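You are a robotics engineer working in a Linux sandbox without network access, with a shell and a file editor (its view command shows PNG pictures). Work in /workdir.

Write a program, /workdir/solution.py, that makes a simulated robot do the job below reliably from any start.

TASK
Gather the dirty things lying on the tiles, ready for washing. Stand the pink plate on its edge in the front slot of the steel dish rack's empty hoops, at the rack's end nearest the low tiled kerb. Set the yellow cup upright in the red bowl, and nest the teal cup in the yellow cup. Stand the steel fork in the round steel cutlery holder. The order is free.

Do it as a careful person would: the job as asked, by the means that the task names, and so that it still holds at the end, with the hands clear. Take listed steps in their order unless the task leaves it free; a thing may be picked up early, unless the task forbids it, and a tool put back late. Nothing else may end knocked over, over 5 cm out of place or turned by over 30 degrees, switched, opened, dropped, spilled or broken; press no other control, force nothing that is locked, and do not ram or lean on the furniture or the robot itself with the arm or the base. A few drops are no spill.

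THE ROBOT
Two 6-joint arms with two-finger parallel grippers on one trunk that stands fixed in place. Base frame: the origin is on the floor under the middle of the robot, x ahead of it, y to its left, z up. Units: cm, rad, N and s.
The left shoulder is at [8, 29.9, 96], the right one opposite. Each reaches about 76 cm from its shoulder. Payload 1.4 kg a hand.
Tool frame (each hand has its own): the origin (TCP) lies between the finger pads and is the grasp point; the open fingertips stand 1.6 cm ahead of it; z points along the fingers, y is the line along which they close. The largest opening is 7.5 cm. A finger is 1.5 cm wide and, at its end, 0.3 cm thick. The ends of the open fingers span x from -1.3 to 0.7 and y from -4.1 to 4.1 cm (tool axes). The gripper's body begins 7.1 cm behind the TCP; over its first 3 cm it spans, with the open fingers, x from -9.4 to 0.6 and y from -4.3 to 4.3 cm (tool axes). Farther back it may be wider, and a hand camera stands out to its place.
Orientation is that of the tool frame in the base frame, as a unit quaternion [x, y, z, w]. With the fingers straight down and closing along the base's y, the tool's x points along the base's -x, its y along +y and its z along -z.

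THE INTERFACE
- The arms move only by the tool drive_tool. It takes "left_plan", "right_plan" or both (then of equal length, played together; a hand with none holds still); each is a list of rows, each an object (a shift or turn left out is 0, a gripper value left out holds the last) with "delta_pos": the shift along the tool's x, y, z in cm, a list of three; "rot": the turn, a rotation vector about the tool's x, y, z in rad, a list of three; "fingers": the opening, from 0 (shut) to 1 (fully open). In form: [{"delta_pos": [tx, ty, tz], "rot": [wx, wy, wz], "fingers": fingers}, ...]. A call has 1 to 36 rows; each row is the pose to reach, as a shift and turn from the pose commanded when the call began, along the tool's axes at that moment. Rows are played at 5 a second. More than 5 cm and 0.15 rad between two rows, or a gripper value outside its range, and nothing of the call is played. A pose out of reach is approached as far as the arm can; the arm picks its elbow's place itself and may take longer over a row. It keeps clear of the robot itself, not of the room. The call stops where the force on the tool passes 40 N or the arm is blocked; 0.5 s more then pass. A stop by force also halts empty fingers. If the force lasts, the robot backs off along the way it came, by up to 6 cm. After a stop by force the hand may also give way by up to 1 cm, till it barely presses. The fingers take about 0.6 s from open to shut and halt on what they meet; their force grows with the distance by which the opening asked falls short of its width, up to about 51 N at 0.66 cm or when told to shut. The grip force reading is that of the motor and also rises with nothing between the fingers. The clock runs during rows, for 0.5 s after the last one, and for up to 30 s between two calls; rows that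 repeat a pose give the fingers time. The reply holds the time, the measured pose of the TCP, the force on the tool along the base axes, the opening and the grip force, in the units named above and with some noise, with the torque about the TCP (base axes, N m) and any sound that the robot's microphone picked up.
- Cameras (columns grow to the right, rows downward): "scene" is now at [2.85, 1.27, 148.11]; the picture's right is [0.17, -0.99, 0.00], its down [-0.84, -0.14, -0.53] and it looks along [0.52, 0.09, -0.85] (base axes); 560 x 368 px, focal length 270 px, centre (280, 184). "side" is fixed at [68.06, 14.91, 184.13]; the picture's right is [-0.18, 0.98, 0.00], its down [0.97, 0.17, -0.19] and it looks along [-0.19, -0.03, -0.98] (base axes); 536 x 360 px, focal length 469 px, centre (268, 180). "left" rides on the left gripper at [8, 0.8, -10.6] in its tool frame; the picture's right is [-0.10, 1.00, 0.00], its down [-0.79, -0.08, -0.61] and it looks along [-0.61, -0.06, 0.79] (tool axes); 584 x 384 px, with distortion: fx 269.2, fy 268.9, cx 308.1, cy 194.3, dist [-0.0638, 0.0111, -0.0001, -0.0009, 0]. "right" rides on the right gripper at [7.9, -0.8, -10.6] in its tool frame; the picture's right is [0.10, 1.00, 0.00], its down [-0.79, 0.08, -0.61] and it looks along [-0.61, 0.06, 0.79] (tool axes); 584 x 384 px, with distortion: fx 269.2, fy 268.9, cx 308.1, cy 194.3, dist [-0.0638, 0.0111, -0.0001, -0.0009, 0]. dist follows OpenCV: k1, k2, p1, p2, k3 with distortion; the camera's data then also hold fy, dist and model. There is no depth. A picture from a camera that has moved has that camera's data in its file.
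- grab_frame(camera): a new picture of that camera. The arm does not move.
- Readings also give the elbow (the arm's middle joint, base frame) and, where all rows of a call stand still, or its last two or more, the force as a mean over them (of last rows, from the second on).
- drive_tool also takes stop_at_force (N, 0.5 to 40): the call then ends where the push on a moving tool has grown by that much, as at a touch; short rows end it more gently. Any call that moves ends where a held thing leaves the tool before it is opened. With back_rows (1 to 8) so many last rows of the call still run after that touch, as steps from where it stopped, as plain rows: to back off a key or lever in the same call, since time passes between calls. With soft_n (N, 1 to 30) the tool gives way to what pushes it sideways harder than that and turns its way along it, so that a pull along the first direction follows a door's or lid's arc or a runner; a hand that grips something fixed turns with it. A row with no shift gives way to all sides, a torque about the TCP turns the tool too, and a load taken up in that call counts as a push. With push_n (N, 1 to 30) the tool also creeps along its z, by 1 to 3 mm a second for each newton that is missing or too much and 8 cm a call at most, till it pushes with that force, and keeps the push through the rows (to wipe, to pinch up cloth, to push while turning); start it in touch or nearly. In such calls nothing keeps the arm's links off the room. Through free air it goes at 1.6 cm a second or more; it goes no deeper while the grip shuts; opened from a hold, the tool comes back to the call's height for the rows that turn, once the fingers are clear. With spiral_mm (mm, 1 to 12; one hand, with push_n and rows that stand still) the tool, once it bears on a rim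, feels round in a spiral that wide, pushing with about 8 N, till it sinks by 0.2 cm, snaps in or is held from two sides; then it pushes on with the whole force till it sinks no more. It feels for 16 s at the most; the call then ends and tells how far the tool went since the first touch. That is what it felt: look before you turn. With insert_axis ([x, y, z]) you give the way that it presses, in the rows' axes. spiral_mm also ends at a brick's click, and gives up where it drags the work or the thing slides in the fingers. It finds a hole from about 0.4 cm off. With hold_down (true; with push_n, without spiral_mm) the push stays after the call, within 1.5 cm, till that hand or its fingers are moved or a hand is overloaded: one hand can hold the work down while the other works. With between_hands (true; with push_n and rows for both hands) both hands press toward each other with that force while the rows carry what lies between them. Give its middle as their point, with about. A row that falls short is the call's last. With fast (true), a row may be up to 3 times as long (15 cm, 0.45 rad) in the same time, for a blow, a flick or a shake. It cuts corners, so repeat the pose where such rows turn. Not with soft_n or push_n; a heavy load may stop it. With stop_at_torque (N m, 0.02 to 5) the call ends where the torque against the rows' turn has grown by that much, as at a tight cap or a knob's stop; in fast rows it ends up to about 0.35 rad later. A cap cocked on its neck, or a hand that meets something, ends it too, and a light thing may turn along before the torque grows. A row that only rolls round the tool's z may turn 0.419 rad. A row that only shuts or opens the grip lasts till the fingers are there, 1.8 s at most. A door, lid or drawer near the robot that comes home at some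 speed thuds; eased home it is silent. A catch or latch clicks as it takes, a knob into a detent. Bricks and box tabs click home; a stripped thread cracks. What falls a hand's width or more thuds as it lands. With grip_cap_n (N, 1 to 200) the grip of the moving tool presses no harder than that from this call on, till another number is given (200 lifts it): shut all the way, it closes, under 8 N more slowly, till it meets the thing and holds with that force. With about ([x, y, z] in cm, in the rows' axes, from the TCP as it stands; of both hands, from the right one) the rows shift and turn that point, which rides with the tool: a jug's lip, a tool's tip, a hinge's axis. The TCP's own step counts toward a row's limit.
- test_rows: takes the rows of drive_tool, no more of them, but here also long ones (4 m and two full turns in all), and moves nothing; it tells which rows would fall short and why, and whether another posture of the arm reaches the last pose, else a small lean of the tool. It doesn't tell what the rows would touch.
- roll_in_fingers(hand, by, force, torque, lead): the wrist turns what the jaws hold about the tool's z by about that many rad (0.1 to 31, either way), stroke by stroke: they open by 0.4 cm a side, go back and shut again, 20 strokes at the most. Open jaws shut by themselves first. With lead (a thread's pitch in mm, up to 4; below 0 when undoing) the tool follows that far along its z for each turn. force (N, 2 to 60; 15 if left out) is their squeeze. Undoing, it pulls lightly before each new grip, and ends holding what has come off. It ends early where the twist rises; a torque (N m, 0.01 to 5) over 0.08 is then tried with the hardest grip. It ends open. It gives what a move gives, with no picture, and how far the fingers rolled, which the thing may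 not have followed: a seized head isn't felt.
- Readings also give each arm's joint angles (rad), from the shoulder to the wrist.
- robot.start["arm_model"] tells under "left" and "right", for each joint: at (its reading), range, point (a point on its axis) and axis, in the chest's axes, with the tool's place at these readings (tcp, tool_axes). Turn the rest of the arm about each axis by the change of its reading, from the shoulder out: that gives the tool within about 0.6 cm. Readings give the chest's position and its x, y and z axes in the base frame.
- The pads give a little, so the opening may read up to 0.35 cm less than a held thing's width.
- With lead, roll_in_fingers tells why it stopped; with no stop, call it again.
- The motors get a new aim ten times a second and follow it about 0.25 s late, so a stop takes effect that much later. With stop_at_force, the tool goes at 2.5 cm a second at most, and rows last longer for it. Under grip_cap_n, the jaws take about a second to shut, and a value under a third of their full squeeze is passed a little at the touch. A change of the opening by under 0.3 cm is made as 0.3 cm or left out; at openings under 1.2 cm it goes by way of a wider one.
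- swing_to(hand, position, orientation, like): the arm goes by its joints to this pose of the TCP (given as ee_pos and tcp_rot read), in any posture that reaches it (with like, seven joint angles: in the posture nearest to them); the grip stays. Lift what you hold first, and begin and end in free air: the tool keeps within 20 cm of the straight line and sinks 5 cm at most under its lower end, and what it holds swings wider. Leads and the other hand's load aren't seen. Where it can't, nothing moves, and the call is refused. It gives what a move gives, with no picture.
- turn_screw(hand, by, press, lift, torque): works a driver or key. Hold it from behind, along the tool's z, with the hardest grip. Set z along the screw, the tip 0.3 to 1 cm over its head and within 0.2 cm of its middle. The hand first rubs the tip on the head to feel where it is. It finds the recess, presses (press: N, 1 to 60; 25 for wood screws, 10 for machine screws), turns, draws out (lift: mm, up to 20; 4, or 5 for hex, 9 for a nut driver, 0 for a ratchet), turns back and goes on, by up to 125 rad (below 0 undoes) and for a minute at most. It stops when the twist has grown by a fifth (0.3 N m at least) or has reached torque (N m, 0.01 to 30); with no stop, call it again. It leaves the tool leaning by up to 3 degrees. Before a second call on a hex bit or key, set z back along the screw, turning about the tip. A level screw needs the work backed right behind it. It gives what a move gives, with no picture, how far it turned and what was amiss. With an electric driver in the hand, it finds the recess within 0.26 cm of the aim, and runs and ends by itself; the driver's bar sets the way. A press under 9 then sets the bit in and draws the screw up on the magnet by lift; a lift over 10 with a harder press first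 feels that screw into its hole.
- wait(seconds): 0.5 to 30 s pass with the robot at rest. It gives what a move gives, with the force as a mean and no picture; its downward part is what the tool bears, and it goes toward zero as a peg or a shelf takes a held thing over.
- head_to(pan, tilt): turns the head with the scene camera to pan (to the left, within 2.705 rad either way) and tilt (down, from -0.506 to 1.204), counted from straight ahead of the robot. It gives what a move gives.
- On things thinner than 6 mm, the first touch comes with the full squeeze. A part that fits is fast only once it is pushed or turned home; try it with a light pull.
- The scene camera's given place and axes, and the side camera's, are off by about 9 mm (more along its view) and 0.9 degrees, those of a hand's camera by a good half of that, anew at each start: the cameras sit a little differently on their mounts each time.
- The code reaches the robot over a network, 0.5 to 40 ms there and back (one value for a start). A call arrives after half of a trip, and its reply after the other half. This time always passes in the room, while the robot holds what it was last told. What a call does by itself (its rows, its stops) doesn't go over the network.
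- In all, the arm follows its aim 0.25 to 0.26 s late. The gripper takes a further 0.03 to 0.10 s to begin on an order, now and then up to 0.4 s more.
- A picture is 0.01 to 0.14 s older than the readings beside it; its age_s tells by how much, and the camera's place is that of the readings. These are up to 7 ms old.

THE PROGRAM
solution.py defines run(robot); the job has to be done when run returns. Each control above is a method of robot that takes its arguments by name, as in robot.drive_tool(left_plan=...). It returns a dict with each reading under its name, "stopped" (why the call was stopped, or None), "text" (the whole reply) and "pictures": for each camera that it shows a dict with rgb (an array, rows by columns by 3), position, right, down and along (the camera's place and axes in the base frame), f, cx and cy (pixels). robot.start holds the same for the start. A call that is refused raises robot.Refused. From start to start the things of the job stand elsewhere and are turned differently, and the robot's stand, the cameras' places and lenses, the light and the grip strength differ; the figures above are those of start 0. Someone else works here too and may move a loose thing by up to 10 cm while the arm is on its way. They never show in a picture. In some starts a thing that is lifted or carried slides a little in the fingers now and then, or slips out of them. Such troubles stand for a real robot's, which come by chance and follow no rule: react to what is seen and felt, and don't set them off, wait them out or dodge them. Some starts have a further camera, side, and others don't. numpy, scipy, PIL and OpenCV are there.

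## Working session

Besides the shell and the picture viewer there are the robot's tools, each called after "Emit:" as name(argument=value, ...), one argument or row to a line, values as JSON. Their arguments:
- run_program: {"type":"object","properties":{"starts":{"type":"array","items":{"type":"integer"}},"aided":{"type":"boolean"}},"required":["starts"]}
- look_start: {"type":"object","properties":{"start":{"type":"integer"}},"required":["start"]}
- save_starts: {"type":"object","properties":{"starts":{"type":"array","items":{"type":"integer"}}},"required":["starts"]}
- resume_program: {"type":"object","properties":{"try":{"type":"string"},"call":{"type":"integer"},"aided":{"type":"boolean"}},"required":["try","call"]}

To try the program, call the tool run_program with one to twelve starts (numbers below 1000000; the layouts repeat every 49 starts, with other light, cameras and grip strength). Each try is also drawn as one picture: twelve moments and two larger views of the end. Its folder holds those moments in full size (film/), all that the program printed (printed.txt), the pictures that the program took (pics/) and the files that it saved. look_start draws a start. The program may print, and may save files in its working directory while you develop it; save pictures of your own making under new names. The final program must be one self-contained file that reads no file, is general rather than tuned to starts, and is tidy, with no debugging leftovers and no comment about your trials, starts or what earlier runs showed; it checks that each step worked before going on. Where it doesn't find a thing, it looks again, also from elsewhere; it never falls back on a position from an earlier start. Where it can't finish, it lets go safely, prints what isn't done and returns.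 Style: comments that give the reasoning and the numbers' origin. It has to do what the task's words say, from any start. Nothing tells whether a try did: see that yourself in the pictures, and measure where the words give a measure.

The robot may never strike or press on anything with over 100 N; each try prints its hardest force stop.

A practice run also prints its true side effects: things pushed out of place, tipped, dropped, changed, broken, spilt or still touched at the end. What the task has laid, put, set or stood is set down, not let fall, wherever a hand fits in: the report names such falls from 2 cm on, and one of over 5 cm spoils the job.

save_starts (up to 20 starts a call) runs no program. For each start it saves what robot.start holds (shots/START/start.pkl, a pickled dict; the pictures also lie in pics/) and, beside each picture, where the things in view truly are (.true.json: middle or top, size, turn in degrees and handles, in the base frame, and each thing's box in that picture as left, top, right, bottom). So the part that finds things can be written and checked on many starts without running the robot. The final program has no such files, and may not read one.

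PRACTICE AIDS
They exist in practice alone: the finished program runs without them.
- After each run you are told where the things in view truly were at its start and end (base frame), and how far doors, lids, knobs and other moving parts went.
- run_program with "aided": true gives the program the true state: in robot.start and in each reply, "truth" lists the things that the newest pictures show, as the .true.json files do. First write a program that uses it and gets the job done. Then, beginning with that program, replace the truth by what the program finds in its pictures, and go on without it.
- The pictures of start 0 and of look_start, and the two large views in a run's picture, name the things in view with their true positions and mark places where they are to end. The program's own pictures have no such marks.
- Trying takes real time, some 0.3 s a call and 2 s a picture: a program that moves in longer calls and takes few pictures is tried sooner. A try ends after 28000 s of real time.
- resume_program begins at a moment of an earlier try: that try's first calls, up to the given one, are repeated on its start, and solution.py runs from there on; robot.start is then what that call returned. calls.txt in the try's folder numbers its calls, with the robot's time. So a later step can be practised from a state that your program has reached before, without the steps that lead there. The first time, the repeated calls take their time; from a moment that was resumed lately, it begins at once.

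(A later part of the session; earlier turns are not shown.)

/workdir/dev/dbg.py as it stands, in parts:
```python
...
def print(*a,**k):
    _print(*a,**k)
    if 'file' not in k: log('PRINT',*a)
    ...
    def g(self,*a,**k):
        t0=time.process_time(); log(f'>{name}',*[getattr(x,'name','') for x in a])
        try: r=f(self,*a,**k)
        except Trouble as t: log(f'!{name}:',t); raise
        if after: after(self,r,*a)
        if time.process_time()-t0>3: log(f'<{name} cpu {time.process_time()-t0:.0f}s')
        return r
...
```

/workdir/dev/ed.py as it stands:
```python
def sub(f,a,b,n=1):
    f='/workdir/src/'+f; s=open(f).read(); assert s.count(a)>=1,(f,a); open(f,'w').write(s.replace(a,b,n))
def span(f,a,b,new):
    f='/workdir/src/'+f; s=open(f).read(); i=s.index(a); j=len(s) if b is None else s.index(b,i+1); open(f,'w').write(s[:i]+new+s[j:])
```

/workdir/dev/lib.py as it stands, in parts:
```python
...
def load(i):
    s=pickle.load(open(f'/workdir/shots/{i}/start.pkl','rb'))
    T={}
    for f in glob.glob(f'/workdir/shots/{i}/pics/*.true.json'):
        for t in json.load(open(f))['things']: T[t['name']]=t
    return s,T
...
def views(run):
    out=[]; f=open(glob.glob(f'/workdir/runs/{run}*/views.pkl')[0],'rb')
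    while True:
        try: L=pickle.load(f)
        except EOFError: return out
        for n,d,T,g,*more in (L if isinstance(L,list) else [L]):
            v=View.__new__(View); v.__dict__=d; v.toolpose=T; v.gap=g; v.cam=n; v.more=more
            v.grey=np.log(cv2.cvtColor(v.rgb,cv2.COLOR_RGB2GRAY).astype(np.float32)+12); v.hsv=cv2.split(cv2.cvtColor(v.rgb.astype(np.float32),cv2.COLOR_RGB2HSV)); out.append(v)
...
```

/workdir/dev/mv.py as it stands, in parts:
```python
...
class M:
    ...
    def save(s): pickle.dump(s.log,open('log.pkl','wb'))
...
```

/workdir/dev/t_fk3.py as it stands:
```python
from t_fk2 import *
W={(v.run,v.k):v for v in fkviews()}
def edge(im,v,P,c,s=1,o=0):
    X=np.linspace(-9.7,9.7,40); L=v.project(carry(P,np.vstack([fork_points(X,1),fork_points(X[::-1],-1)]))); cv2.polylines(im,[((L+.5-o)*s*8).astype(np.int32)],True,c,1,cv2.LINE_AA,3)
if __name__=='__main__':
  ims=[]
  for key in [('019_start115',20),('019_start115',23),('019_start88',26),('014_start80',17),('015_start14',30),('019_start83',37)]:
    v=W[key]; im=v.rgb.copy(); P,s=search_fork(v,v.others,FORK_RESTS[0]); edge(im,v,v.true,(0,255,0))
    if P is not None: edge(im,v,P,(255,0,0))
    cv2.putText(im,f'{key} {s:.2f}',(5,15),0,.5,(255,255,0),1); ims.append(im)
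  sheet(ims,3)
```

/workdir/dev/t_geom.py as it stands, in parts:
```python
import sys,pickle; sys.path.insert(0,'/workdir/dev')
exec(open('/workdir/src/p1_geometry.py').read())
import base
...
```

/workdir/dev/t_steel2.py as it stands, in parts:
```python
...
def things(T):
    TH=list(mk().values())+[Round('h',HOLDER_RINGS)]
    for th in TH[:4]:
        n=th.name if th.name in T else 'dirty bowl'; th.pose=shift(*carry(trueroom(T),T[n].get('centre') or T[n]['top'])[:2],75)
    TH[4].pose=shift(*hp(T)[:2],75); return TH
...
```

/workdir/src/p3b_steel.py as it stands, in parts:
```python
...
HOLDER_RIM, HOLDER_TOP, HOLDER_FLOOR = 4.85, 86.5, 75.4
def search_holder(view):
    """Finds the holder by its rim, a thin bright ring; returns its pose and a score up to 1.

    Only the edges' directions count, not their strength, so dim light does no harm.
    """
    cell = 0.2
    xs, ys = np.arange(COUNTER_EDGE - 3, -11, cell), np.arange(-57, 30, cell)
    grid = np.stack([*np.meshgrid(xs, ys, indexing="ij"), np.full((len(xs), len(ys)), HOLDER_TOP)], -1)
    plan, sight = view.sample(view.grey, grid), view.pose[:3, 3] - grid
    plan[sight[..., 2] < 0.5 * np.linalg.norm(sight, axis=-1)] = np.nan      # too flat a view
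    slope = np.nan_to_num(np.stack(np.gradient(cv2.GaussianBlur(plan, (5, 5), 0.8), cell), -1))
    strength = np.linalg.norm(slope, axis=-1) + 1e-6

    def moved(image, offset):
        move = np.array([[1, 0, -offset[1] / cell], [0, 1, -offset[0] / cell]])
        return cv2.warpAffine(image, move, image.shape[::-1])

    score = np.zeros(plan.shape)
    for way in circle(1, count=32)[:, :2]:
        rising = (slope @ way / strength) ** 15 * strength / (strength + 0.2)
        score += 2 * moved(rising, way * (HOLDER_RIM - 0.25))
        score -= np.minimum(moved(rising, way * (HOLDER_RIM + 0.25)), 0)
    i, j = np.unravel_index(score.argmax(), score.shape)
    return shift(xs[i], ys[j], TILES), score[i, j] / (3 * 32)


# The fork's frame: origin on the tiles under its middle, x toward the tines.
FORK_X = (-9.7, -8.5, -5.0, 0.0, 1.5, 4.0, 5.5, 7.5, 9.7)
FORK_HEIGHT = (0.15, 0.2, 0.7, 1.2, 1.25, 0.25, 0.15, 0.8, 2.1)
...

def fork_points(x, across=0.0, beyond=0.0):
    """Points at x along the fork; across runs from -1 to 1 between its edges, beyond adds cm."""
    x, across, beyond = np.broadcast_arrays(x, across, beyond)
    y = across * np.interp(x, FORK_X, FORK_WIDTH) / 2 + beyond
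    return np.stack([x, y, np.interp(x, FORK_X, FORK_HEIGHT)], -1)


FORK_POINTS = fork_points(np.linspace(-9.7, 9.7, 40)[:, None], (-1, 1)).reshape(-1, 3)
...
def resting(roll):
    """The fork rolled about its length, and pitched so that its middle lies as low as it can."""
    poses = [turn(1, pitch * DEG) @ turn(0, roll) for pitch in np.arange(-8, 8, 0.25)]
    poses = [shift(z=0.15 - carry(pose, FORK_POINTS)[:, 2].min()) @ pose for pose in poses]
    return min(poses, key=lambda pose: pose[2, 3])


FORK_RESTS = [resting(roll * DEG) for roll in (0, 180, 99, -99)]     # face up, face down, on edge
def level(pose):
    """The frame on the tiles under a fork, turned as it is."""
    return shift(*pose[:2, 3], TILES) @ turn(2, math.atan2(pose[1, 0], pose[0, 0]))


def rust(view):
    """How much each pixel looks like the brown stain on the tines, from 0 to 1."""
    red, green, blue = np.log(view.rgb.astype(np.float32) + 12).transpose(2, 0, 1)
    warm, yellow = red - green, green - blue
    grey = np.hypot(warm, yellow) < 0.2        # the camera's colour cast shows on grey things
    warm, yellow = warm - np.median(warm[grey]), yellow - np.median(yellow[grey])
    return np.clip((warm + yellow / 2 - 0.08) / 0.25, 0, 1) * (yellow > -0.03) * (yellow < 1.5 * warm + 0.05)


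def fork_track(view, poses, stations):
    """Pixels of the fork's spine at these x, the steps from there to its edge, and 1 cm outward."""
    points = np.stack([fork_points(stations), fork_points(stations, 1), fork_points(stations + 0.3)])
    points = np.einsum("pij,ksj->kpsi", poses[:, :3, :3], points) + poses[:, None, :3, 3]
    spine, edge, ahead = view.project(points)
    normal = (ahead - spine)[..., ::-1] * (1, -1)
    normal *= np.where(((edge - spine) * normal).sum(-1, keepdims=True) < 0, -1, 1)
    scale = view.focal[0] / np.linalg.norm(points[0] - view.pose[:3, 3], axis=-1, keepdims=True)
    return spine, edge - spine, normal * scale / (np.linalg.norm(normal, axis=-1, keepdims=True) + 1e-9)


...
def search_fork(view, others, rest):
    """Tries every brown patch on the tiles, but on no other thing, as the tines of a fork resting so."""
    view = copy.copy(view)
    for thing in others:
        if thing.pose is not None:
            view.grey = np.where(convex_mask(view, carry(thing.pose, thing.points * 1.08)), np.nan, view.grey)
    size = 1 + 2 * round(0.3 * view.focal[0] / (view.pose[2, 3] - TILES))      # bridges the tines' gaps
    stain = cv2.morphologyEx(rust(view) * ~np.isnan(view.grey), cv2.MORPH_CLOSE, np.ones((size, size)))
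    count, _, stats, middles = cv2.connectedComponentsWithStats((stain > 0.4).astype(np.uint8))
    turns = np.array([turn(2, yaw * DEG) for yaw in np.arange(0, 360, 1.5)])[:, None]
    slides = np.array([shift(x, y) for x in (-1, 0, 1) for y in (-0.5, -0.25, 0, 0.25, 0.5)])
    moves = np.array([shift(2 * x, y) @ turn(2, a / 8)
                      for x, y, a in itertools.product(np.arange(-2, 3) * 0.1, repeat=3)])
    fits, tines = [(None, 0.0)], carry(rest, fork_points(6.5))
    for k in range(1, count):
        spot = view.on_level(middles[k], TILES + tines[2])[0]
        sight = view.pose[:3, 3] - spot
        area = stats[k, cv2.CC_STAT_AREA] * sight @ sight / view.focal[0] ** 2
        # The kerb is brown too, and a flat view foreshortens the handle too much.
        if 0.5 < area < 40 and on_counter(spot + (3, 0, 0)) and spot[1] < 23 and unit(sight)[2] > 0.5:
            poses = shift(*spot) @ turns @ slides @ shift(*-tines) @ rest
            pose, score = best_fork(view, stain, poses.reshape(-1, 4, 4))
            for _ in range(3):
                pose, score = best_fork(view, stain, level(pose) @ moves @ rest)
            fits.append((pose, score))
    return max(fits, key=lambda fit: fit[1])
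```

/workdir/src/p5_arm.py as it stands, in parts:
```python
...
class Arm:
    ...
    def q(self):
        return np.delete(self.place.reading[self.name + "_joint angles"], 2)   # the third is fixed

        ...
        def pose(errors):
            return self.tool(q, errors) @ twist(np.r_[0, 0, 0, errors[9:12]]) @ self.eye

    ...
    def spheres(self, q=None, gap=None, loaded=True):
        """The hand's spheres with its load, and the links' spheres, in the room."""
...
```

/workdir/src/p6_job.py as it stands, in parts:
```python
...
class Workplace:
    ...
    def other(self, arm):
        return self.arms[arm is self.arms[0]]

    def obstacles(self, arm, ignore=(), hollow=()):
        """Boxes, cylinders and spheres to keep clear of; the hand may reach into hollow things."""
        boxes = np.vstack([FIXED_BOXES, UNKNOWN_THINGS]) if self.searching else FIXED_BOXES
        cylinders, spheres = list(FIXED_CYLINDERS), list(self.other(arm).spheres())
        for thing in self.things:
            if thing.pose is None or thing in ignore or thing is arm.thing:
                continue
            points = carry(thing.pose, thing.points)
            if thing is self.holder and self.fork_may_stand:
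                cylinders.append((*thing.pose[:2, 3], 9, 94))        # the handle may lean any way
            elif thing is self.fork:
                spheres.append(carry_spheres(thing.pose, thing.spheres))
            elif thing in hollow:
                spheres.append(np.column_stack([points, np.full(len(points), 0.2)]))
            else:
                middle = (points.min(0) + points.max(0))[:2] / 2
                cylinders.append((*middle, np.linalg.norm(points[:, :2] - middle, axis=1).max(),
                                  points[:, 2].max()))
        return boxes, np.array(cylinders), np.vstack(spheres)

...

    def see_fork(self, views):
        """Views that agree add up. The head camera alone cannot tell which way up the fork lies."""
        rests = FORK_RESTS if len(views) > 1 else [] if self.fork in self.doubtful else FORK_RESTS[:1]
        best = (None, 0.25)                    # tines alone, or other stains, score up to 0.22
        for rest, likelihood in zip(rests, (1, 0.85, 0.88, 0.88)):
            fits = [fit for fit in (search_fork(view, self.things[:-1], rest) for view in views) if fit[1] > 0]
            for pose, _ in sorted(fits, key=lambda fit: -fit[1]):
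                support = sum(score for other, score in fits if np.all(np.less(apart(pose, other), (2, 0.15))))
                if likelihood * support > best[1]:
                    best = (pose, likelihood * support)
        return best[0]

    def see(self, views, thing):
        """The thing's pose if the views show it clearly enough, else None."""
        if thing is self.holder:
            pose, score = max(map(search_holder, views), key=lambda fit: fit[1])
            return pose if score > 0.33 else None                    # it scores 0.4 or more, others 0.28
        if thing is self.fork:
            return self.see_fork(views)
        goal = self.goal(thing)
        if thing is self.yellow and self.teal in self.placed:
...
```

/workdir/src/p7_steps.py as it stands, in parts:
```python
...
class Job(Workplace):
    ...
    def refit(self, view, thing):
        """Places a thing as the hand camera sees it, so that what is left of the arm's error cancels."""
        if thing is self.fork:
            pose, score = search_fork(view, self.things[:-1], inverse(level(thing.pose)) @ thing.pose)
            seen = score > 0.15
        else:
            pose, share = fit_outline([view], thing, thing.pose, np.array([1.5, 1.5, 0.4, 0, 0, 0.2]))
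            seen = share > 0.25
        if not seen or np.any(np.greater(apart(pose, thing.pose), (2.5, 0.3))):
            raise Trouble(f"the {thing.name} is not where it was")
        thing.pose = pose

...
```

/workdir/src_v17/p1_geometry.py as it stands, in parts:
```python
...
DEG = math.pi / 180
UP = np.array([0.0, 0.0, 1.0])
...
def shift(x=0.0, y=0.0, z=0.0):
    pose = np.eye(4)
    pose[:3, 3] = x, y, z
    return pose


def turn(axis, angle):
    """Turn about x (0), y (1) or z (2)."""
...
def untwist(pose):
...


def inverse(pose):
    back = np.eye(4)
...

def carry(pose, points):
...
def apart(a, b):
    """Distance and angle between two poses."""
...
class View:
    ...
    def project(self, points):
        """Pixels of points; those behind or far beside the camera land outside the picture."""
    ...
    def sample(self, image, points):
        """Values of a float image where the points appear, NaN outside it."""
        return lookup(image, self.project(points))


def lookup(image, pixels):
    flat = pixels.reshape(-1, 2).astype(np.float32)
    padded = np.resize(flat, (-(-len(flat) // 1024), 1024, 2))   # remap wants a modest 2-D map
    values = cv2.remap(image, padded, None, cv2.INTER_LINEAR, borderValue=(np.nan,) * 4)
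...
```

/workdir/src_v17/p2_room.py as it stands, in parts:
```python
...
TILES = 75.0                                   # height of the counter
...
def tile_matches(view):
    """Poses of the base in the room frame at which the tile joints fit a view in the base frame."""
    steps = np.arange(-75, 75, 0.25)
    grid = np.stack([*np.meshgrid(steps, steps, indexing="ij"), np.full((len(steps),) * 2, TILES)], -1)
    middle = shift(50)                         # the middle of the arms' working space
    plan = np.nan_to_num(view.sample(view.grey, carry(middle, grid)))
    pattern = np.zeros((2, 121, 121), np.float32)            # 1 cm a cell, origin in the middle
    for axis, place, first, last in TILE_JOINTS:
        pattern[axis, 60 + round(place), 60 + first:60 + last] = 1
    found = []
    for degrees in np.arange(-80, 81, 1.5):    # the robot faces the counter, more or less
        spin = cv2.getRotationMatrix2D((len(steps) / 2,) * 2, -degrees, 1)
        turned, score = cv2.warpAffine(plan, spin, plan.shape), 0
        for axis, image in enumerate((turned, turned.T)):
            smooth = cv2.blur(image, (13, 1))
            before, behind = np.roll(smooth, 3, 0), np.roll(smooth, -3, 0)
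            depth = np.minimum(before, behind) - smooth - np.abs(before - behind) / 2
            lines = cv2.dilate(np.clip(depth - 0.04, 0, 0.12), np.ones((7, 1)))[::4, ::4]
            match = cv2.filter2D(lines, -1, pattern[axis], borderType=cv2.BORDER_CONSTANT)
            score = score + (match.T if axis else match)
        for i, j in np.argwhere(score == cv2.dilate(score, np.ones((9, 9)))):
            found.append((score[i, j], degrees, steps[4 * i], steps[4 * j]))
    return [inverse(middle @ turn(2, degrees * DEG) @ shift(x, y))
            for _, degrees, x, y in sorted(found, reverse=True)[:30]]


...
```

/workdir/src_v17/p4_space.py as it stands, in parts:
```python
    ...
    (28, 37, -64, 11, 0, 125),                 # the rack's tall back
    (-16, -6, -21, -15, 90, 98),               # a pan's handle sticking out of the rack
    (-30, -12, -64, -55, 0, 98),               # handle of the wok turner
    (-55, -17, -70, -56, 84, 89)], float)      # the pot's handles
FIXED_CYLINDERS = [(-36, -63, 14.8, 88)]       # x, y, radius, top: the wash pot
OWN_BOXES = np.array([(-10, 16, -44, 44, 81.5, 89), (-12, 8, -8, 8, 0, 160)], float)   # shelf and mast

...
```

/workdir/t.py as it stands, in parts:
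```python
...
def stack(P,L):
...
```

View /workdir/m0.png

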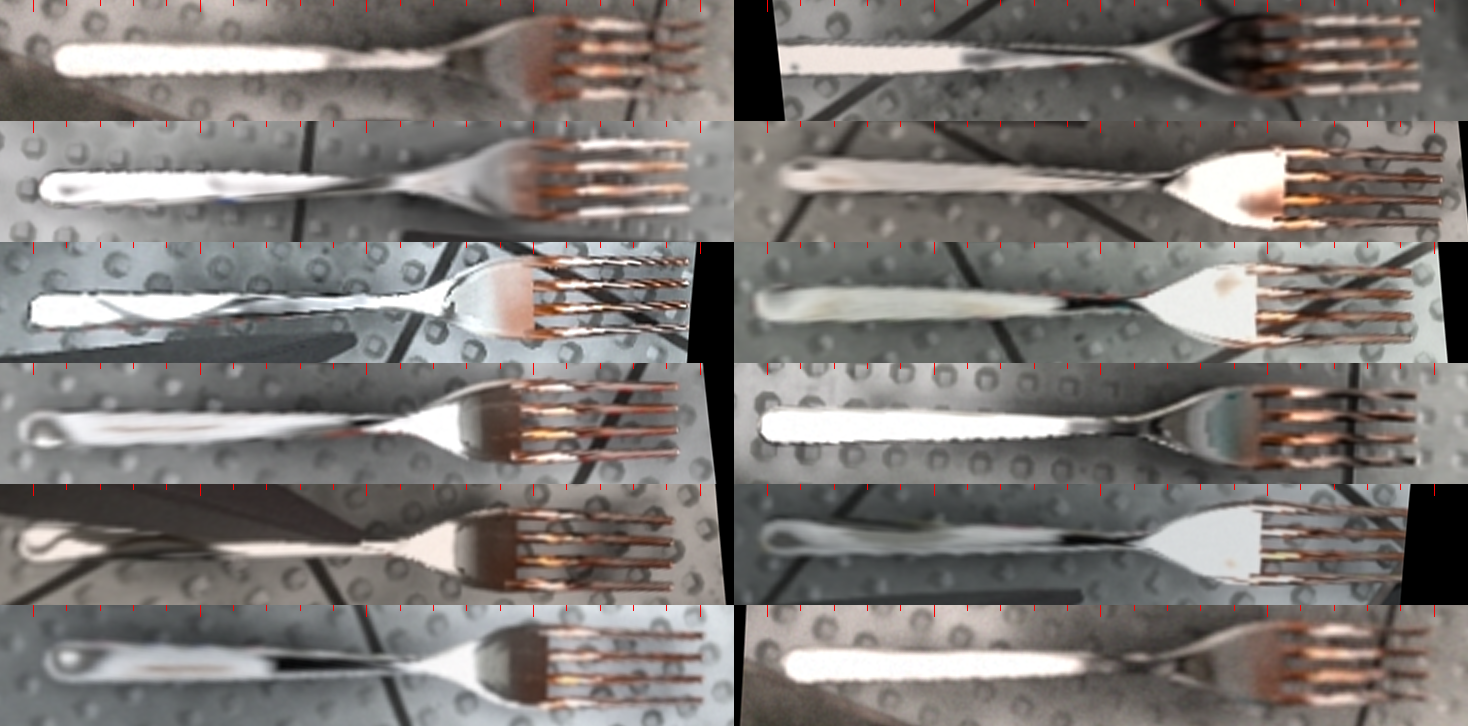

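```bash
cd /workdir/dev && cat > t_fk5.py <<'E'
from t_fk3 import *
import lib
FX=np.array((-9.7,-8.5,-5.0,-1.0,1.0,2.0,3.0,4.0,5.0,6.0,7.5,9.7))
FH=np.interp(FX,FORK_X,FORK_HEIGHT); FW=np.array((.9,1,.95,.55,.5,1.0,1.85,2.35,2.45,2.45,2.4,2.3))
def edges(FH,FW,root=5.05,tw=.13):
    def pts(x,a): x,a=np.broadcast_arrays(x,a); return np.stack([x,a*np.interp(x,FX,FW)/2,np.interp(x,FX,FH)],-1).reshape(-1,3)
    X1=np.arange(-9.4,9.6,.2)[:,None]; X2=np.linspace(root+.2,9.5,8)[:,None]; c=1-tw; A2=[s*a for s in (1,-1) for a in (c-tw,c/3+tw,c/3-tw)]
    return np.array([np.vstack([pts(X1+d,(-1,1)),pts(X2+d,A2),pts(-9.7,np.linspace(-.5,.5,4)+d),pts(root,np.array([-.65,-.5,-.08,.08,.5,.65])+d)]) for d in (0,.05)])
E0=edges(FH,FW)
def field(v,c=.04,s=.7):
    gy,gx=np.gradient(cv2.GaussianBlur(v.grey,(3,3),s)); z=np.nan_to_num(gx+1j*gy)**2; z=z/(abs(z)+c*c)
    return np.dstack([z.real,z.imag]).astype(np.float32)
def escore(v,F,poses,E=E0):
    a,b=v.project(np.einsum('pij,ksj->kpsi',poses[:,:3,:3],E)+poses[:,None,:3,3]); w=((b-a)@(1,1j))**2; w=w/(abs(w)+1e-12)
    f=np.nan_to_num(lookup(F,a)); return -(f[...,0]*w.real+f[...,1]*w.imag).mean(1)
def grid(*ax): return np.array([shift(x,y)@turn(2,a) for x,y,a in itertools.product(*ax)])
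G0=grid(np.arange(-3,4)*.8,np.arange(-12,13)*.2,np.arange(-10,11)*.03); r=np.arange(-2,3); G1=grid(np.arange(-5,6)*.2,r*.06,r*.008)
def fit(v,lv,rest,E=E0):
    F=field(v); px=v.focal[0]/np.linalg.norm(v.pose[:3,3]-lv[:3,3]); P=lv@G0; s=escore(v,cv2.GaussianBlur(F,(0,0),.12*px),P@rest,E); out=[]
    for p in P[np.argsort(-s)[:6]]:
        for _ in range(3): Q=p@G1; q=escore(v,F,Q@rest,E); p=Q[q.argmax()]
        out.append((q.max(),p@rest))
    return max(out,key=lambda o:o[0])
def one(v):
    rng=np.random.default_rng(v.k); lv=v.true@shift(*rng.uniform(-1.2,1.2,2))@turn(2,rng.uniform(-.12,.12))
    F=[fit(v,lv,r) for r in FORK_RESTS]; i=0 if v.tilt<20 else 1 if v.tilt>150 else 2+int(F[3][0]>F[2][0])
    neg=max(fit(v,v.true@shift(0,y),FORK_RESTS[0])[0] for y in (-6,6))
    e=untwist(inverse(v.true)@level(F[i][1]))[[0,1,5]]*(1,1,1/DEG)
    return f'{v.run} {v.k} tilt {v.tilt:.0f} {np.array([f[0] for f in F])} neg {neg:.2f} err {e}',e,v.tilt,F[i][1],[f[0] for f in F],neg
if __name__=='__main__':
    from multiprocessing import Pool
    H=[v for v in W.values() if v.hover]
    with Pool(2) as p: R=p.map(one,H)
    for r in R:
        if r[2]>20 or r[4][0]<max(r[4][1:]) or r[4][0]<.45 or abs(r[1][0])>.8 or abs(r[1][2])>2.5: print(r[0])
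    E=np.array([r[1] for r in R if r[2]<20]); print(np.median(E,0),1.48*np.median(abs(E-np.median(E,0)),0),np.mean([r[4] for r in R if r[2]<20],0),np.percentile([r[5] for r in R],(50,90,100)))
    pickle.dump({(v.run,v.k):r[3] for v,r in zip(H,R) if v.tilt<20},open('fkfit.pkl','wb'))
E
time OMP_NUM_THREADS=1 python3 t_fk5.py
```

```text
012_start36 22 tilt 0 [0.72 0.74 0.55 0.56] neg 0.17 err [ 0.16 -0.13 -0.16]
012_start7 31 tilt 0 [0.61 0.56 0.54 0.61] neg 0.14 err [-0.27  0.03 -0.6 ]
014_start63 17 tilt 0 [0.69 0.71 0.49 0.49] neg 0.18 err [ 0.22 -0.16  0.34]
014_start63 19 tilt 0 [0.55 0.55 0.55 0.55] neg 0.18 err [0.16 0.23 0.21]
014_start66 18 tilt 0 [0.38 0.33 0.31 0.32] neg 0.31 err [0.76 0.42 0.77]
014_start66 22 tilt 0 [0.59 0.6  0.56 0.5 ] neg 0.20 err [0.38 0.29 0.3 ]
015_start14 10 tilt 0 [0.6  0.62 0.52 0.5 ] neg 0.26 err [-0.15 -0.05 -0.3 ]
015_start14 21 tilt 0 [0.63 0.67 0.5  0.49] neg 0.27 err [-0.11 -0.05  0.25]
015_start14 27 tilt 0 [0.62 0.62 0.53 0.54] neg 0.27 err [-0.29 -0.04  0.06]
015_start14 30 tilt 0 [0.38 0.28 0.33 0.27] neg 0.24 err [-0.2   0.05 -0.34]
015_start14 32 tilt 0 [0.35 0.31 0.37 0.25] neg 0.25 err [-0.22  0.04 -0.77]
015_start14 34 tilt 0 [0.64 0.67 0.51 0.54] neg 0.31 err [-0.24 -0.07 -0.1 ]
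015_start14 36 tilt 0 [0.31 0.27 0.32 0.25] neg 0.25 err [-0.19  0.09 -0.66]
017_start14 18 tilt 0 [0.64 0.66 0.54 0.51] neg 0.22 err [ 0.12 -0.17  0.88]
017_start34 27 tilt 0 [0.39 0.41 0.37 0.37] neg 0.38 err [ 0.91 -0.07 -0.17]
017_start34 31 tilt 99 [0.23 0.23 0.31 0.48] neg 0.39 err [ 0.38 -1.17 -1.52]
017_start34 35 tilt 99 [0.25 0.25 0.31 0.45] neg 0.39 err [ 0.91 -1.02 -0.89]
017_start34 39 tilt 99 [0.25 0.24 0.33 0.48] neg 0.41 err [ 1.13 -0.8  -2.37]
017_start34 42 tilt 99 [0.28 0.29 0.38 0.67] neg 0.11 err [ 0.32 -0.89  0.58]
017_start36 26 tilt 0 [0.62 0.64 0.54 0.6 ] neg 0.23 err [0.06 0.16 0.13]
017_start39 27 tilt 0 [0.54 0.57 0.48 0.5 ] neg 0.18 err [ 0.31  0.07 -0.51]
017_start39 30 tilt 0 [0.55 0.56 0.45 0.51] neg 0.16 err [0.17 0.01 0.47]
017_start7 23 tilt 175 [0.55 0.61 0.51 0.56] neg 0.22 err [-0.18 -0.01  0.16]
019_start115 20 tilt 0 [0.44 0.34 0.36 0.32] neg 0.18 err [ 0.47 -0.23  0.87]
019_start129 18 tilt 0 [0.66 0.66 0.53 0.55] neg 0.36 err [-0.06  0.08 -0.38]
019_start61 25 tilt 0 [0.52 0.4  0.38 0.43] neg 0.34 err [ 1.07 -0.08 -0.92]
019_start61 30 tilt 0 [0.59 0.63 0.5  0.52] neg 0.23 err [0.02 0.22 0.01]
019_start83 37 tilt 0 [0.58 0.41 0.52 0.34] neg 0.17 err [ 1.44 -0.11 -0.31]
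019_start83 46 tilt 0 [0.48 0.35 0.33 0.29] neg 0.14 err [ 1.43 -0.05 -0.95]
019_start88 26 tilt 0 [0.45 0.35 0.34 0.39] neg 0.26 err [0.04 0.08 0.47]
019_start88 31 tilt 0 [0.54 0.57 0.48 0.51] neg 0.16 err [-0.07  0.    0.31]
[ 0.08 -0.04  0.01] [0.32 0.15 0.48] [0.58 0.54 0.48 0.47] [0.23 0.35 0.41]
real	3m4.735s
user	5m28.463s
sys	0m22.639s
```

```bash
cd /workdir/dev && cat > t_fk5.py <<'E'
from t_fk3 import *
import lib
FX=np.array((-9.7,-8.5,-5.0,-1.0,1.0,2.0,3.0,4.0,5.0,6.0,7.5,9.7))
FH=np.interp(FX,FORK_X,FORK_HEIGHT); FW=np.array((.9,1,.95,.55,.5,1.0,1.85,2.35,2.45,2.45,2.4,2.3)); PAR=np.r_[FH,FW,5.05,.13,-9.7]
if os.path.exists('fkpar.npy'): PAR=np.load('fkpar.npy')
def edges(P):
    FH,FW,(root,tw,end)=P[:12],P[12:24],P[24:]
    def pts(x,a): x,a=np.broadcast_arrays(x,a); return np.stack([x,a*np.interp(x,FX,FW)/2,np.interp(x,FX,FH)],-1).reshape(-1,3)
    X1=np.arange(-9.4,9.6,.3)[:,None]; X2=np.linspace(5.3,9.5,10)[:,None]; c=1-tw; A2=[s*a for s in (1,-1) for a in (c-tw,c/3+tw,c/3-tw)]
    return np.array([np.vstack([pts(X2+d,A2),pts(end,np.linspace(-.5,.5,4)+d),pts(root,np.array([-.65,-.5,-.08,.08,.5,.65])+d),pts(X1+d,(-1,1))]) for d in (0,.05)])
E0=edges(PAR); CELL=.08
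def field(v,mid,c=.04,s=.8):
    st=np.arange(-14,14,CELL); g=np.stack([*np.meshgrid(st+mid[0],st+mid[1]),np.full((len(st),)*2,75.7)],-1)
    gy,gx=np.gradient(cv2.GaussianBlur(v.sample(v.grey,g),(5,5),s)); z=np.nan_to_num(gx+1j*gy)**2; z=z/(abs(z)+c*c)
    return np.dstack([z.real,z.imag]).astype(np.float32),g[0,0,:2]
def escore(v,F,o,poses,E=E0):
    eye=v.pose[:3,3]; R=E[:,None]@poses[:,:3,:3].transpose(0,2,1)+(poses[:,None,:3,3]-eye); a,b=(eye[:2]-o+R[...,:2]*((75.7-eye[2])/R[...,2:]))/CELL
    w=((b-a)@(1,1j))**2; w=w/(abs(w)+1e-12); y,z=carry(inverse(poses[len(poses)//2]),eye)[1:]; w[:,:70]*=z*z/(y*y+z*z)
    f=np.nan_to_num(lookup(F,a)); return -(f[...,0]*w.real+f[...,1]*w.imag).mean(1)
def grid(*ax): return np.array([shift(x,y)@turn(2,a) for x,y,a in itertools.product(*ax)])
G0=grid(np.arange(-2,3)*1.1,np.arange(-12,13)*.2,np.arange(-10,11)*.03); r=np.arange(-2,3); G1=grid(np.arange(-5,6)*.15,r*.05,r*.007); G2=grid(*[np.arange(-1,2)*k for k in (.05,.02,.003)])
def fit(v,lv,rest,E=E0):
    F,o=field(v,lv[:3,3]); P=lv@G0; s=escore(v,cv2.GaussianBlur(F,(0,0),1.2),o,P@rest,E); out=[]
    for p in P[np.argsort(-s)[:4]]:
        for _ in range(2): Q=p@G1; q=escore(v,F,o,Q@rest,E); p=Q[q.argmax()]
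        out.append((q.max(),p@rest))
    return max(out,key=lambda o:o[0])
def one(v):
    rng=np.random.default_rng(v.k); lv=v.true@shift(*rng.uniform(-1.2,1.2,2))@turn(2,rng.uniform(-.12,.12))
    F=[fit(v,lv,r) for r in FORK_RESTS]; i=0 if v.tilt<20 else 1 if v.tilt>150 else 2+int(F[3][0]>F[2][0])
    neg=max(fit(v,v.true@shift(0,y),FORK_RESTS[0])[0] for y in (-6,6))
    e=untwist(inverse(v.true)@level(F[i][1]))[[0,1,5]]*(1,1,1/DEG)
    return f'{v.run} {v.k} {"H" if v.hover else ""} tilt {v.tilt:.0f} {np.array([f[0] for f in F])} neg {neg:.2f} err {e}',e,v.tilt,F[i][1],[f[0] for f in F],neg
def vis(v): return v.cam!='scene' and np.isfinite(v.sample(v.grey,carry(v.true,FORK_POINTS))).mean()>.7
if __name__=='__main__':
    from multiprocessing import Pool
    H=[v for v in W.values() if v.hover or vis(v)]
    with Pool(2) as p: R=p.map(one,H)
    for r in R:
        if r[2]>20 or r[4][0]<max(r[4][1:])-.01 or r[4][0]<.4 or abs(r[1][0])>1 or abs(r[1][2])>2.5: print(r[0])
    E=np.array([r[1] for r in R if r[2]<20]); print(len(R),np.median(E,0),1.48*np.median(abs(E-np.median(E,0)),0),np.mean([r[4] for r in R if r[2]<20],0),np.percentile([r[5] for r in R],(50,90,100)))
    pickle.dump({(v.run,v.k):r[3] for v,r in zip(H,R) if v.tilt<20 and r[4][0]>.3},open('fkfit.pkl','wb'))
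E
cat > t_fk6.py <<'E'
from t_fk5 import *
D=pickle.load(open('fkfit.pkl','rb')); L=[[W[k],*field(W[k],P[:3,3]),P] for k,P in D.items()]
def tot(P,up=False):
    E=edges(P); t=0
    for l in L:
        Q=l[3]@G2; q=escore(*l[:3],Q,E); t+=q.max()
        if up: l[3]=Q[q.argmax()]
    return t/len(L)
P=PAR.copy()
for it,st in enumerate((.12,.08,.08,.05,.05,.03)):
    for _ in range(3): b=tot(P,True)
    for i in range(len(P)):
        if i in (1,8): continue
        for s in (1,-1):
            Q=P.copy(); Q[i]+=s*st*(.3 if i==25 else 1); t=tot(Q)
            if t>b+1e-4: b,P=t,Q; break
    print(round(b,3),flush=True)
print(FX,'\n',P[:12],'\n',P[12:24],P[24:]); np.save('fkpar.npy',P)
E
export OMP_NUM_THREADS=1; time python3 t_fk5.py | tail -1; time python3 t_fk6.py
```

```text
119 [0.15 0.02 0.02] [0.47 0.18 0.51] [0.51 0.44 0.35 0.32] [0.2  0.3  0.37]
0.552
0.557
0.559
0.56
0.56
0.561
[-9.7 -8.5 -5.  -1.   1.   2.   3.   4.   5.   6.   7.5  9.7] 
 [0.35 0.2  0.5  1.02 1.15 0.97 0.77 0.45 0.18 0.23 0.6  1.98] 
 [0.9  1.   0.92 0.55 0.46 0.93 1.85 2.47 2.49 2.42 2.36 2.22] [ 4.97  0.12 -9.9 ]
real	0m30.661s
user	0m51.755s
sys	0m5.152s

real	0m15.366s
user	0m14.331s
sys	0m0.756s
```

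```bash
cd /workdir/dev && export OMP_NUM_THREADS=1; time python3 t_fk5.py
```

```text
014_start66 18 H tilt 0 [0.33 0.3  0.19 0.19] neg 0.17 err [0.41 0.46 0.02]
014_start71 21 H tilt 0 [0.4  0.31 0.22 0.25] neg 0.17 err [ 0.39 -0.24  0.25]
014_start80 17 H tilt 0 [0.39 0.29 0.18 0.21] neg 0.26 err [ 0.02 -0.07  0.39]
014_start80 19 H tilt 0 [0.34 0.25 0.15 0.15] neg 0.26 err [-0.11 -0.07  0.84]
015_start14 10 H tilt 0 [0.56 0.58 0.38 0.37] neg 0.20 err [-0.2  -0.04 -0.24]
015_start14 21 H tilt 0 [0.59 0.61 0.36 0.38] neg 0.20 err [-0.11 -0.    0.25]
015_start14 30 H tilt 0 [0.34 0.26 0.23 0.19] neg 0.20 err [-0.1   0.08 -0.45]
015_start14 32 H tilt 0 [0.35 0.28 0.21 0.2 ] neg 0.23 err [-0.17 -0.01 -0.37]
015_start14 36 H tilt 0 [0.33 0.26 0.17 0.18] neg 0.20 err [-0.16  0.07 -0.26]
015_start9 20  tilt 0 [0.39 0.23 0.33 0.21] neg 0.19 err [-0.1  -0.19  0.36]
017_start14 18 H tilt 0 [0.66 0.68 0.42 0.42] neg 0.19 err [ 0.18 -0.11  0.54]
017_start34 29  tilt 99 [0.27 0.28 0.32 0.39] neg 0.29 err [ 1.08 -1.12 -0.14]
017_start34 30  tilt 99 [0.17 0.18 0.23 0.24] neg 0.27 err [ 0.68 -1.08  0.35]
017_start34 31 H tilt 99 [0.2  0.2  0.25 0.32] neg 0.32 err [ 0.62 -1.1  -0.26]
017_start34 34  tilt 99 [0.19 0.19 0.23 0.25] neg 0.27 err [ 0.61 -0.85  0.42]
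017_start34 35 H tilt 99 [0.21 0.21 0.27 0.32] neg 0.32 err [ 0.66 -1.03 -0.38]
017_start34 38  tilt 99 [0.19 0.2  0.27 0.3 ] neg 0.26 err [ 0.27 -0.51 -3.33]
017_start34 39 H tilt 99 [0.22 0.21 0.28 0.33] neg 0.32 err [ 1.19 -0.72 -3.4 ]
017_start34 41  tilt 99 [0.25 0.27 0.25 0.31] neg 0.13 err [-0.03 -1.3   2.53]
017_start34 42 H tilt 99 [0.27 0.28 0.3  0.45] neg 0.11 err [ 0.08 -1.03  1.49]
017_start7 22  tilt 175 [0.4  0.45 0.32 0.36] neg 0.24 err [-0.24 -0.03 -0.9 ]
017_start7 23 H tilt 175 [0.54 0.57 0.38 0.41] neg 0.17 err [-0.22 -0.01  0.05]
019_start61 25 H tilt 0 [0.57 0.42 0.35 0.38] neg 0.27 err [ 1.01 -0.08 -1.38]
019_start83 37 H tilt 0 [0.59 0.36 0.43 0.28] neg 0.15 err [ 1.52 -0.12 -0.66]
019_start83 40  tilt 0 [0.17 0.17 0.17 0.14] neg 0.16 err [0.89 0.07 0.52]
019_start83 41  tilt 0 [0.38 0.3  0.2  0.17] neg 0.11 err [ 0.59 -0.    0.01]
019_start83 42  tilt 0 [0.11 0.14 0.08 0.07] neg 0.29 err [  2.05   1.41 -10.14]
019_start83 44  tilt 0 [0.45 0.29 0.46 0.26] neg 0.17 err [ 1.01  0.02 -0.38]
019_start83 45  tilt 0 [0.39 0.24 0.37 0.2 ] neg 0.12 err [ 0.54 -0.06  1.39]
019_start83 46 H tilt 0 [0.42 0.33 0.24 0.24] neg 0.12 err [ 1.18 -0.07 -1.01]
019_start83 51  tilt 0 [0.25 0.23 0.19 0.16] neg 0.27 err [-1.    2.11 15.42]
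019_start83 54  tilt 0 [0.63 0.34 0.52 0.36] neg 0.20 err [ 1.05  0.08 -0.22]
019_start83 59  tilt 0 [0.25 0.25 0.24 0.17] neg 0.30 err [-0.95  2.62 12.72]
019_start83 62  tilt 0 [0.61 0.34 0.52 0.36] neg 0.21 err [ 1.09  0.12 -0.78]
019_start83 67  tilt 0 [0.26 0.23 0.2  0.18] neg 0.29 err [-1.4   1.77 17.78]
019_start83 75  tilt 0 [0.26 0.24 0.18 0.17] neg 0.31 err [-1.65  1.76 18.24]
019_start83 78  tilt 0 [0.62 0.34 0.51 0.36] neg 0.19 err [ 1.06  0.05 -0.15]
019_start83 83  tilt 0 [0.06 0.09 0.07 0.07] neg 0.30 err [0.47 0.09 0.06]
019_start83 85  tilt 0 [0.61 0.34 0.51 0.35] neg 0.19 err [ 1.11  0.06 -0.11]
019_start83 90  tilt 0 [0.26 0.26 0.19 0.28] neg 0.28 err [-1.01  2.06 16.24]
019_start83 93  tilt 0 [0.59 0.34 0.52 0.33] neg 0.21 err [ 1.17  0.1  -0.56]
019_start83 98  tilt 0 [0.25 0.23 0.19 0.18] neg 0.29 err [-0.64  2.57 12.91]
019_start83 101  tilt 0 [0.6  0.34 0.52 0.36] neg 0.19 err [ 1.02  0.11 -0.72]
119 [0.17 0.02 0.05] [0.41 0.15 0.4 ] [0.53 0.44 0.35 0.33] [0.19 0.3  0.36]
real	0m33.019s
user	0m55.674s
sys	0m5.872s
```

```bash
cd /workdir && cp -r src src_v19 && cd dev && cat > /tmp/e1.py <<'E'
import sys; sys.path.insert(0,'/workdir/dev')
from ed import *
# --- plan views
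sub('p1_geometry.py','''        return lookup(image, self.project(points))
''','''        return lookup(image, self.project(points))


def grid(xs, ys, z):
    return np.stack([*np.meshgrid(xs, ys, indexing="ij"), np.full((len(xs), len(ys)), z)], -1)
''')
sub('p2_room.py','''    grid = np.stack([*np.meshgrid(steps, steps, indexing="ij"), np.full((len(steps),) * 2, TILES)], -1)
''','')
sub('p2_room.py','carry(middle, grid)','carry(middle, grid(steps, steps, TILES))')
sub('p3b_steel.py','''    grid = np.stack([*np.meshgrid(xs, ys, indexing="ij"), np.full((len(xs), len(ys)), HOLDER_TOP)], -1)
    plan, sight = view.sample(view.grey, grid), view.pose[:3, 3] - grid
''','''    points = grid(xs, ys, HOLDER_TOP)
    plan, sight = view.sample(view.grey, points), view.pose[:3, 3] - points
''')
span('p3b_steel.py','FORK_X =','\n\ndef fork_points','''FORK_X = (-9.7, -8.5, -5.0, -1.0, 1.0, 2.0, 3.0, 4.0, 5.0, 6.0, 7.5, 9.7)
FORK_HEIGHT = (0.35, 0.2, 0.5, 1.0, 1.15, 1.0, 0.75, 0.45, 0.2, 0.25, 0.6, 2.0)
FORK_WIDTH = (0.9, 1.0, 0.92, 0.55, 0.46, 0.95, 1.85, 2.45, 2.5, 2.42, 2.36, 2.22)
''')
sub('p3b_steel.py','shift(z=0.15 - carry','shift(z=0.2 - carry')
sub('p3b_steel.py','''def rust(view):''','''def slides(xs, ys, yaws):
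    return np.array([shift(x, y) @ turn(2, yaw) for x, y, yaw in itertools.product(xs, ys, yaws)])


def rust(view):''')
sub('p3b_steel.py','''    turns = np.array([turn(2, yaw * DEG) for yaw in np.arange(0, 360, 1.5)])[:, None]
    slides = np.array([shift(x, y) for x in (-1, 0, 1) for y in (-0.5, -0.25, 0, 0.25, 0.5)])
    moves = np.array([shift(2 * x, y) @ turn(2, a / 8)
                      for x, y, a in itertools.product(np.arange(-2, 3) * 0.1, repeat=3)])
''','''    five = np.arange(-2, 3)
    turns = slides([0], [0], np.arange(0, 360, 1.5) * DEG)[:, None] @ slides((-1, 0, 1), five / 4, [0])
    moves = slides(five / 5, five / 10, five / 80)
''')
sub('p3b_steel.py','turns @ slides @ shift(*-tines)','turns @ shift(*-tines)')
open('/workdir/src/p3b_steel.py','a').write('''

def fork_edges(step):
    """Points on the fork's edges, moved along them by step: 70 on tines and ends, then the two sides."""
    slits = np.outer((1, -1), (0.17, 0.41, 0.76)).ravel()
    return np.vstack([*fork_points(np.linspace(5.3, 9.5, 10)[:, None] + step, slits),
                      fork_points(-9.9, np.linspace(-0.5, 0.5, 4) + step),
                      fork_points(5.0, np.array([-0.65, -0.5, -0.08, 0.08, 0.5, 0.65]) + step),
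                      *fork_points(np.arange(-9.4, 9.6, 0.3)[:, None] + step, (-1, 1))])


def fit_fork(view, pose, rest):
    """Lays a fork that rests so, and is within 2.5 cm of the pose, on the edges in a hand picture.

    Returns its pose and a score: 0.3 to 0.7 for the fork, about 0.2 for bare tiles.
    """
    cell, eye, edges = 0.08, view.pose[:3, 3], np.array([fork_edges(0), fork_edges(0.05)])
    points = grid(*(np.arange(-14, 14, cell) + middle for middle in pose[:2, 3]), TILES + 0.7)
    slopes = np.gradient(cv2.GaussianBlur(view.sample(view.grey, points), (5, 5), 0.8))
    # Squared as a complex number, a slope is the same whether the steel is brighter or darker.
    field = np.nan_to_num(slopes[0] + 1j * slopes[1]).T ** 2
    field = (np.dstack([field.real, field.imag]) / (np.abs(field)[..., None] + 0.04 ** 2)).astype(np.float32)

    def scores(field, places):
        poses = places @ rest
        rays = edges[:, None] @ poses[:, :3, :3].transpose(0, 2, 1) + poses[:, None, :3, 3] - eye
        at, ahead = (eye - points[0, 0] + rays * (points[0, 0, 2] - eye[2]) / rays[..., 2:])[..., :2] / cell
        ways = np.exp(2j * np.angle((ahead - at) @ (1, 1j)))
        _, aside, above = carry(inverse(poses[len(poses) // 2]), eye)
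        ways[:, :70] *= above ** 2 / (aside ** 2 + above ** 2)       # from the side the tines coincide
        return -(np.nan_to_num(lookup(field, at)) @ (1, -1j) * ways).real.mean(1)

    places = (level(pose) @ shift(y=carry(inverse(level(pose)) @ pose, UP)[1] - carry(rest, UP)[1])
              @ slides(np.linspace(-2.2, 2.2, 5), np.linspace(-2.4, 2.4, 25), np.linspace(-0.3, 0.3, 21)))
    moves = slides(np.linspace(-0.75, 0.75, 11), np.linspace(-0.1, 0.1, 5), np.linspace(-0.014, 0.014, 5))
    fits = []
    for place in places[np.argsort(scores(cv2.GaussianBlur(field, (0, 0), 1.2), places))[-4:]]:
        for _ in range(2):
            score = scores(field, place @ moves)
            place = place @ moves[score.argmax()]
        fits.append((place @ rest, score.max()))
    return max(fits, key=lambda fit: fit[1])
''')
# --- pan handle
sub('p4_space.py','''    (-16, -6, -21, -15, 90, 98),               # a pan's handle sticking out of the rack
''','')
sub('p4_space.py','OWN_BOXES =','''# A pan's handle sticks out of the rack. A touch would upset the dishes on it, so it is made 6 mm thicker.
PAN_HANDLE = np.linspace((-16.4, -17.2, 92.8, 2.2), (-4, -23.8, 88, 2.2), 9)
OWN_BOXES =''')
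sub('p6_job.py','list(self.other(arm).spheres())','[PAN_HANDLE, *self.other(arm).spheres()]')
span('p6_job.py','    def see_fork','    def see(','''    def see_fork(self, views):
        """The stain tells where the fork is, and its edges in the hand pictures which way up it lies."""
        rests = FORK_RESTS if len(views) > 1 else [] if self.fork in self.doubtful else FORK_RESTS[:1]
        pose, support = None, 0.0
        for rest in rests:
            fits = [fit for fit in (search_fork(view, self.things[:-1], rest) for view in views) if fit[1] > 0]
            for one, _ in sorted(fits, key=lambda fit: -fit[1]):
                agreeing = sum(score for other, score in fits if np.all(np.less(apart(one, other), (2, 0.15))))
                if agreeing > support:
                    pose, support = one, agreeing
        if pose is not None and len(views) > 1:
            # From above, face down looks much like face up, which is the likelier.
            fits = [[(one, score * likelihood) for one, score in (fit_fork(view, pose, rest) for view in views[1:])]
                    for rest, likelihood in zip(rests, (1, 0.96, 1, 1))]
            fits = max(fits, key=lambda fits: sum(score ** 4 for _, score in fits))
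            pose, score = max(fits, key=lambda fit: fit[1])
            return pose if score > (0.28 if support > 0.25 else 0.42) else None
        return pose if support > 0.25 else None                      # other stains score up to 0.22

''')
sub('p7_steps.py','''            pose, score = search_fork(view, self.things[:-1], inverse(level(thing.pose)) @ thing.pose)
            seen = score > 0.15
''','''            pose, score = fit_fork(view, thing.pose, inverse(level(thing.pose)) @ thing.pose)
            seen = score > 0.27
''')
E
python3 /tmp/e1.py; cat fset.py | head -30; cat t_fs3.py | head -30
```

```text
from lib import *
import re
def build():
    out=[]
    for d in sorted(glob.glob('/workdir/runs/0[1-9][0-9]_start*')):
        n=os.path.basename(d)
        if n<'012' or not os.path.exists(d+'/views.pkl'): continue
        f=open(d+'/views.pkl','rb'); V=[]
        while True:
            try: V.append(pickle.load(f))
            except EOFError: break
        tr=None; cnt={}
        for l in open(d+'/log.txt'):
            m=re.search(r'TRUE fork \[(.*?)\] tilt (\d+) yaw (-?\d+)',l)
            if m: tr=(np.array(m[1].split(),float),int(m[2]),int(m[3]))
            m=re.match(r'  (look|overview) (\d+)',l)
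            if m and tr is not None:
                k=int(m[2]); cam,dd,T,g,P,A=V[k]
                if any(a[0]=='fork' for a in A) or (g is not None and g<2): continue
                key=(cam=='scene',tuple(tr[0].round(0)),tr[1]); cnt[key]=cnt.get(key,0)+1
                if cnt[key]>(2 if cam=='scene' else 9): continue
                dd=dict(dd,_T=T,_g=g); out.append((n,k,cam,dd,P,tr))
    pickle.dump(out,open('/tmp/fset.pkl','wb')); print(len(out))
def mkview(d):
    v=View.__new__(View); v.__dict__=dict(d)
    v.grey=np.log(cv2.cvtColor(v.rgb,cv2.COLOR_RGB2GRAY).astype(np.float32)+12); v.hsv=cv2.split(cv2.cvtColor(v.rgb.astype(np.float32),cv2.COLOR_RGB2HSV))
    if d.get('_T') is not None: v.grey[hand_mask(v,d['_T'],d['_g'])]=np.nan
    return v
def others(P):
    T=mk(); T['holder']=Round("cutlery holder",HOLDER_RINGS); L=[]
from fset import *
S=pickle.load(open('/tmp/fset.pkl','rb')); ims=[]
for i in map(int,sys.argv[1:]):
    n,k,cam,d,P,tr=S[i]; v=mkview(d); im=v.rgb.copy()
    p,sc=search_fork(v,others(P),FORK_RESTS[:int(os.environ.get("NR",4))])
    if p is not None:
        for sgn in (-1,1): cv2.polylines(im,[v.project(carry(p,fork_points(np.linspace(-9.7,9.7,20),sgn,sgn*.5))).astype(np.int32)],False,(0,255,0),1)
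    cv2.circle(im,tuple(map(int,v.project(tr[0]))),4,(255,0,255),1)
    cv2.putText(im,f'{i} {n} {k} {sc:.2f}',(5,15),0,.5,(255,255,0),1); ims.append(im)
sheet(ims,3)
```

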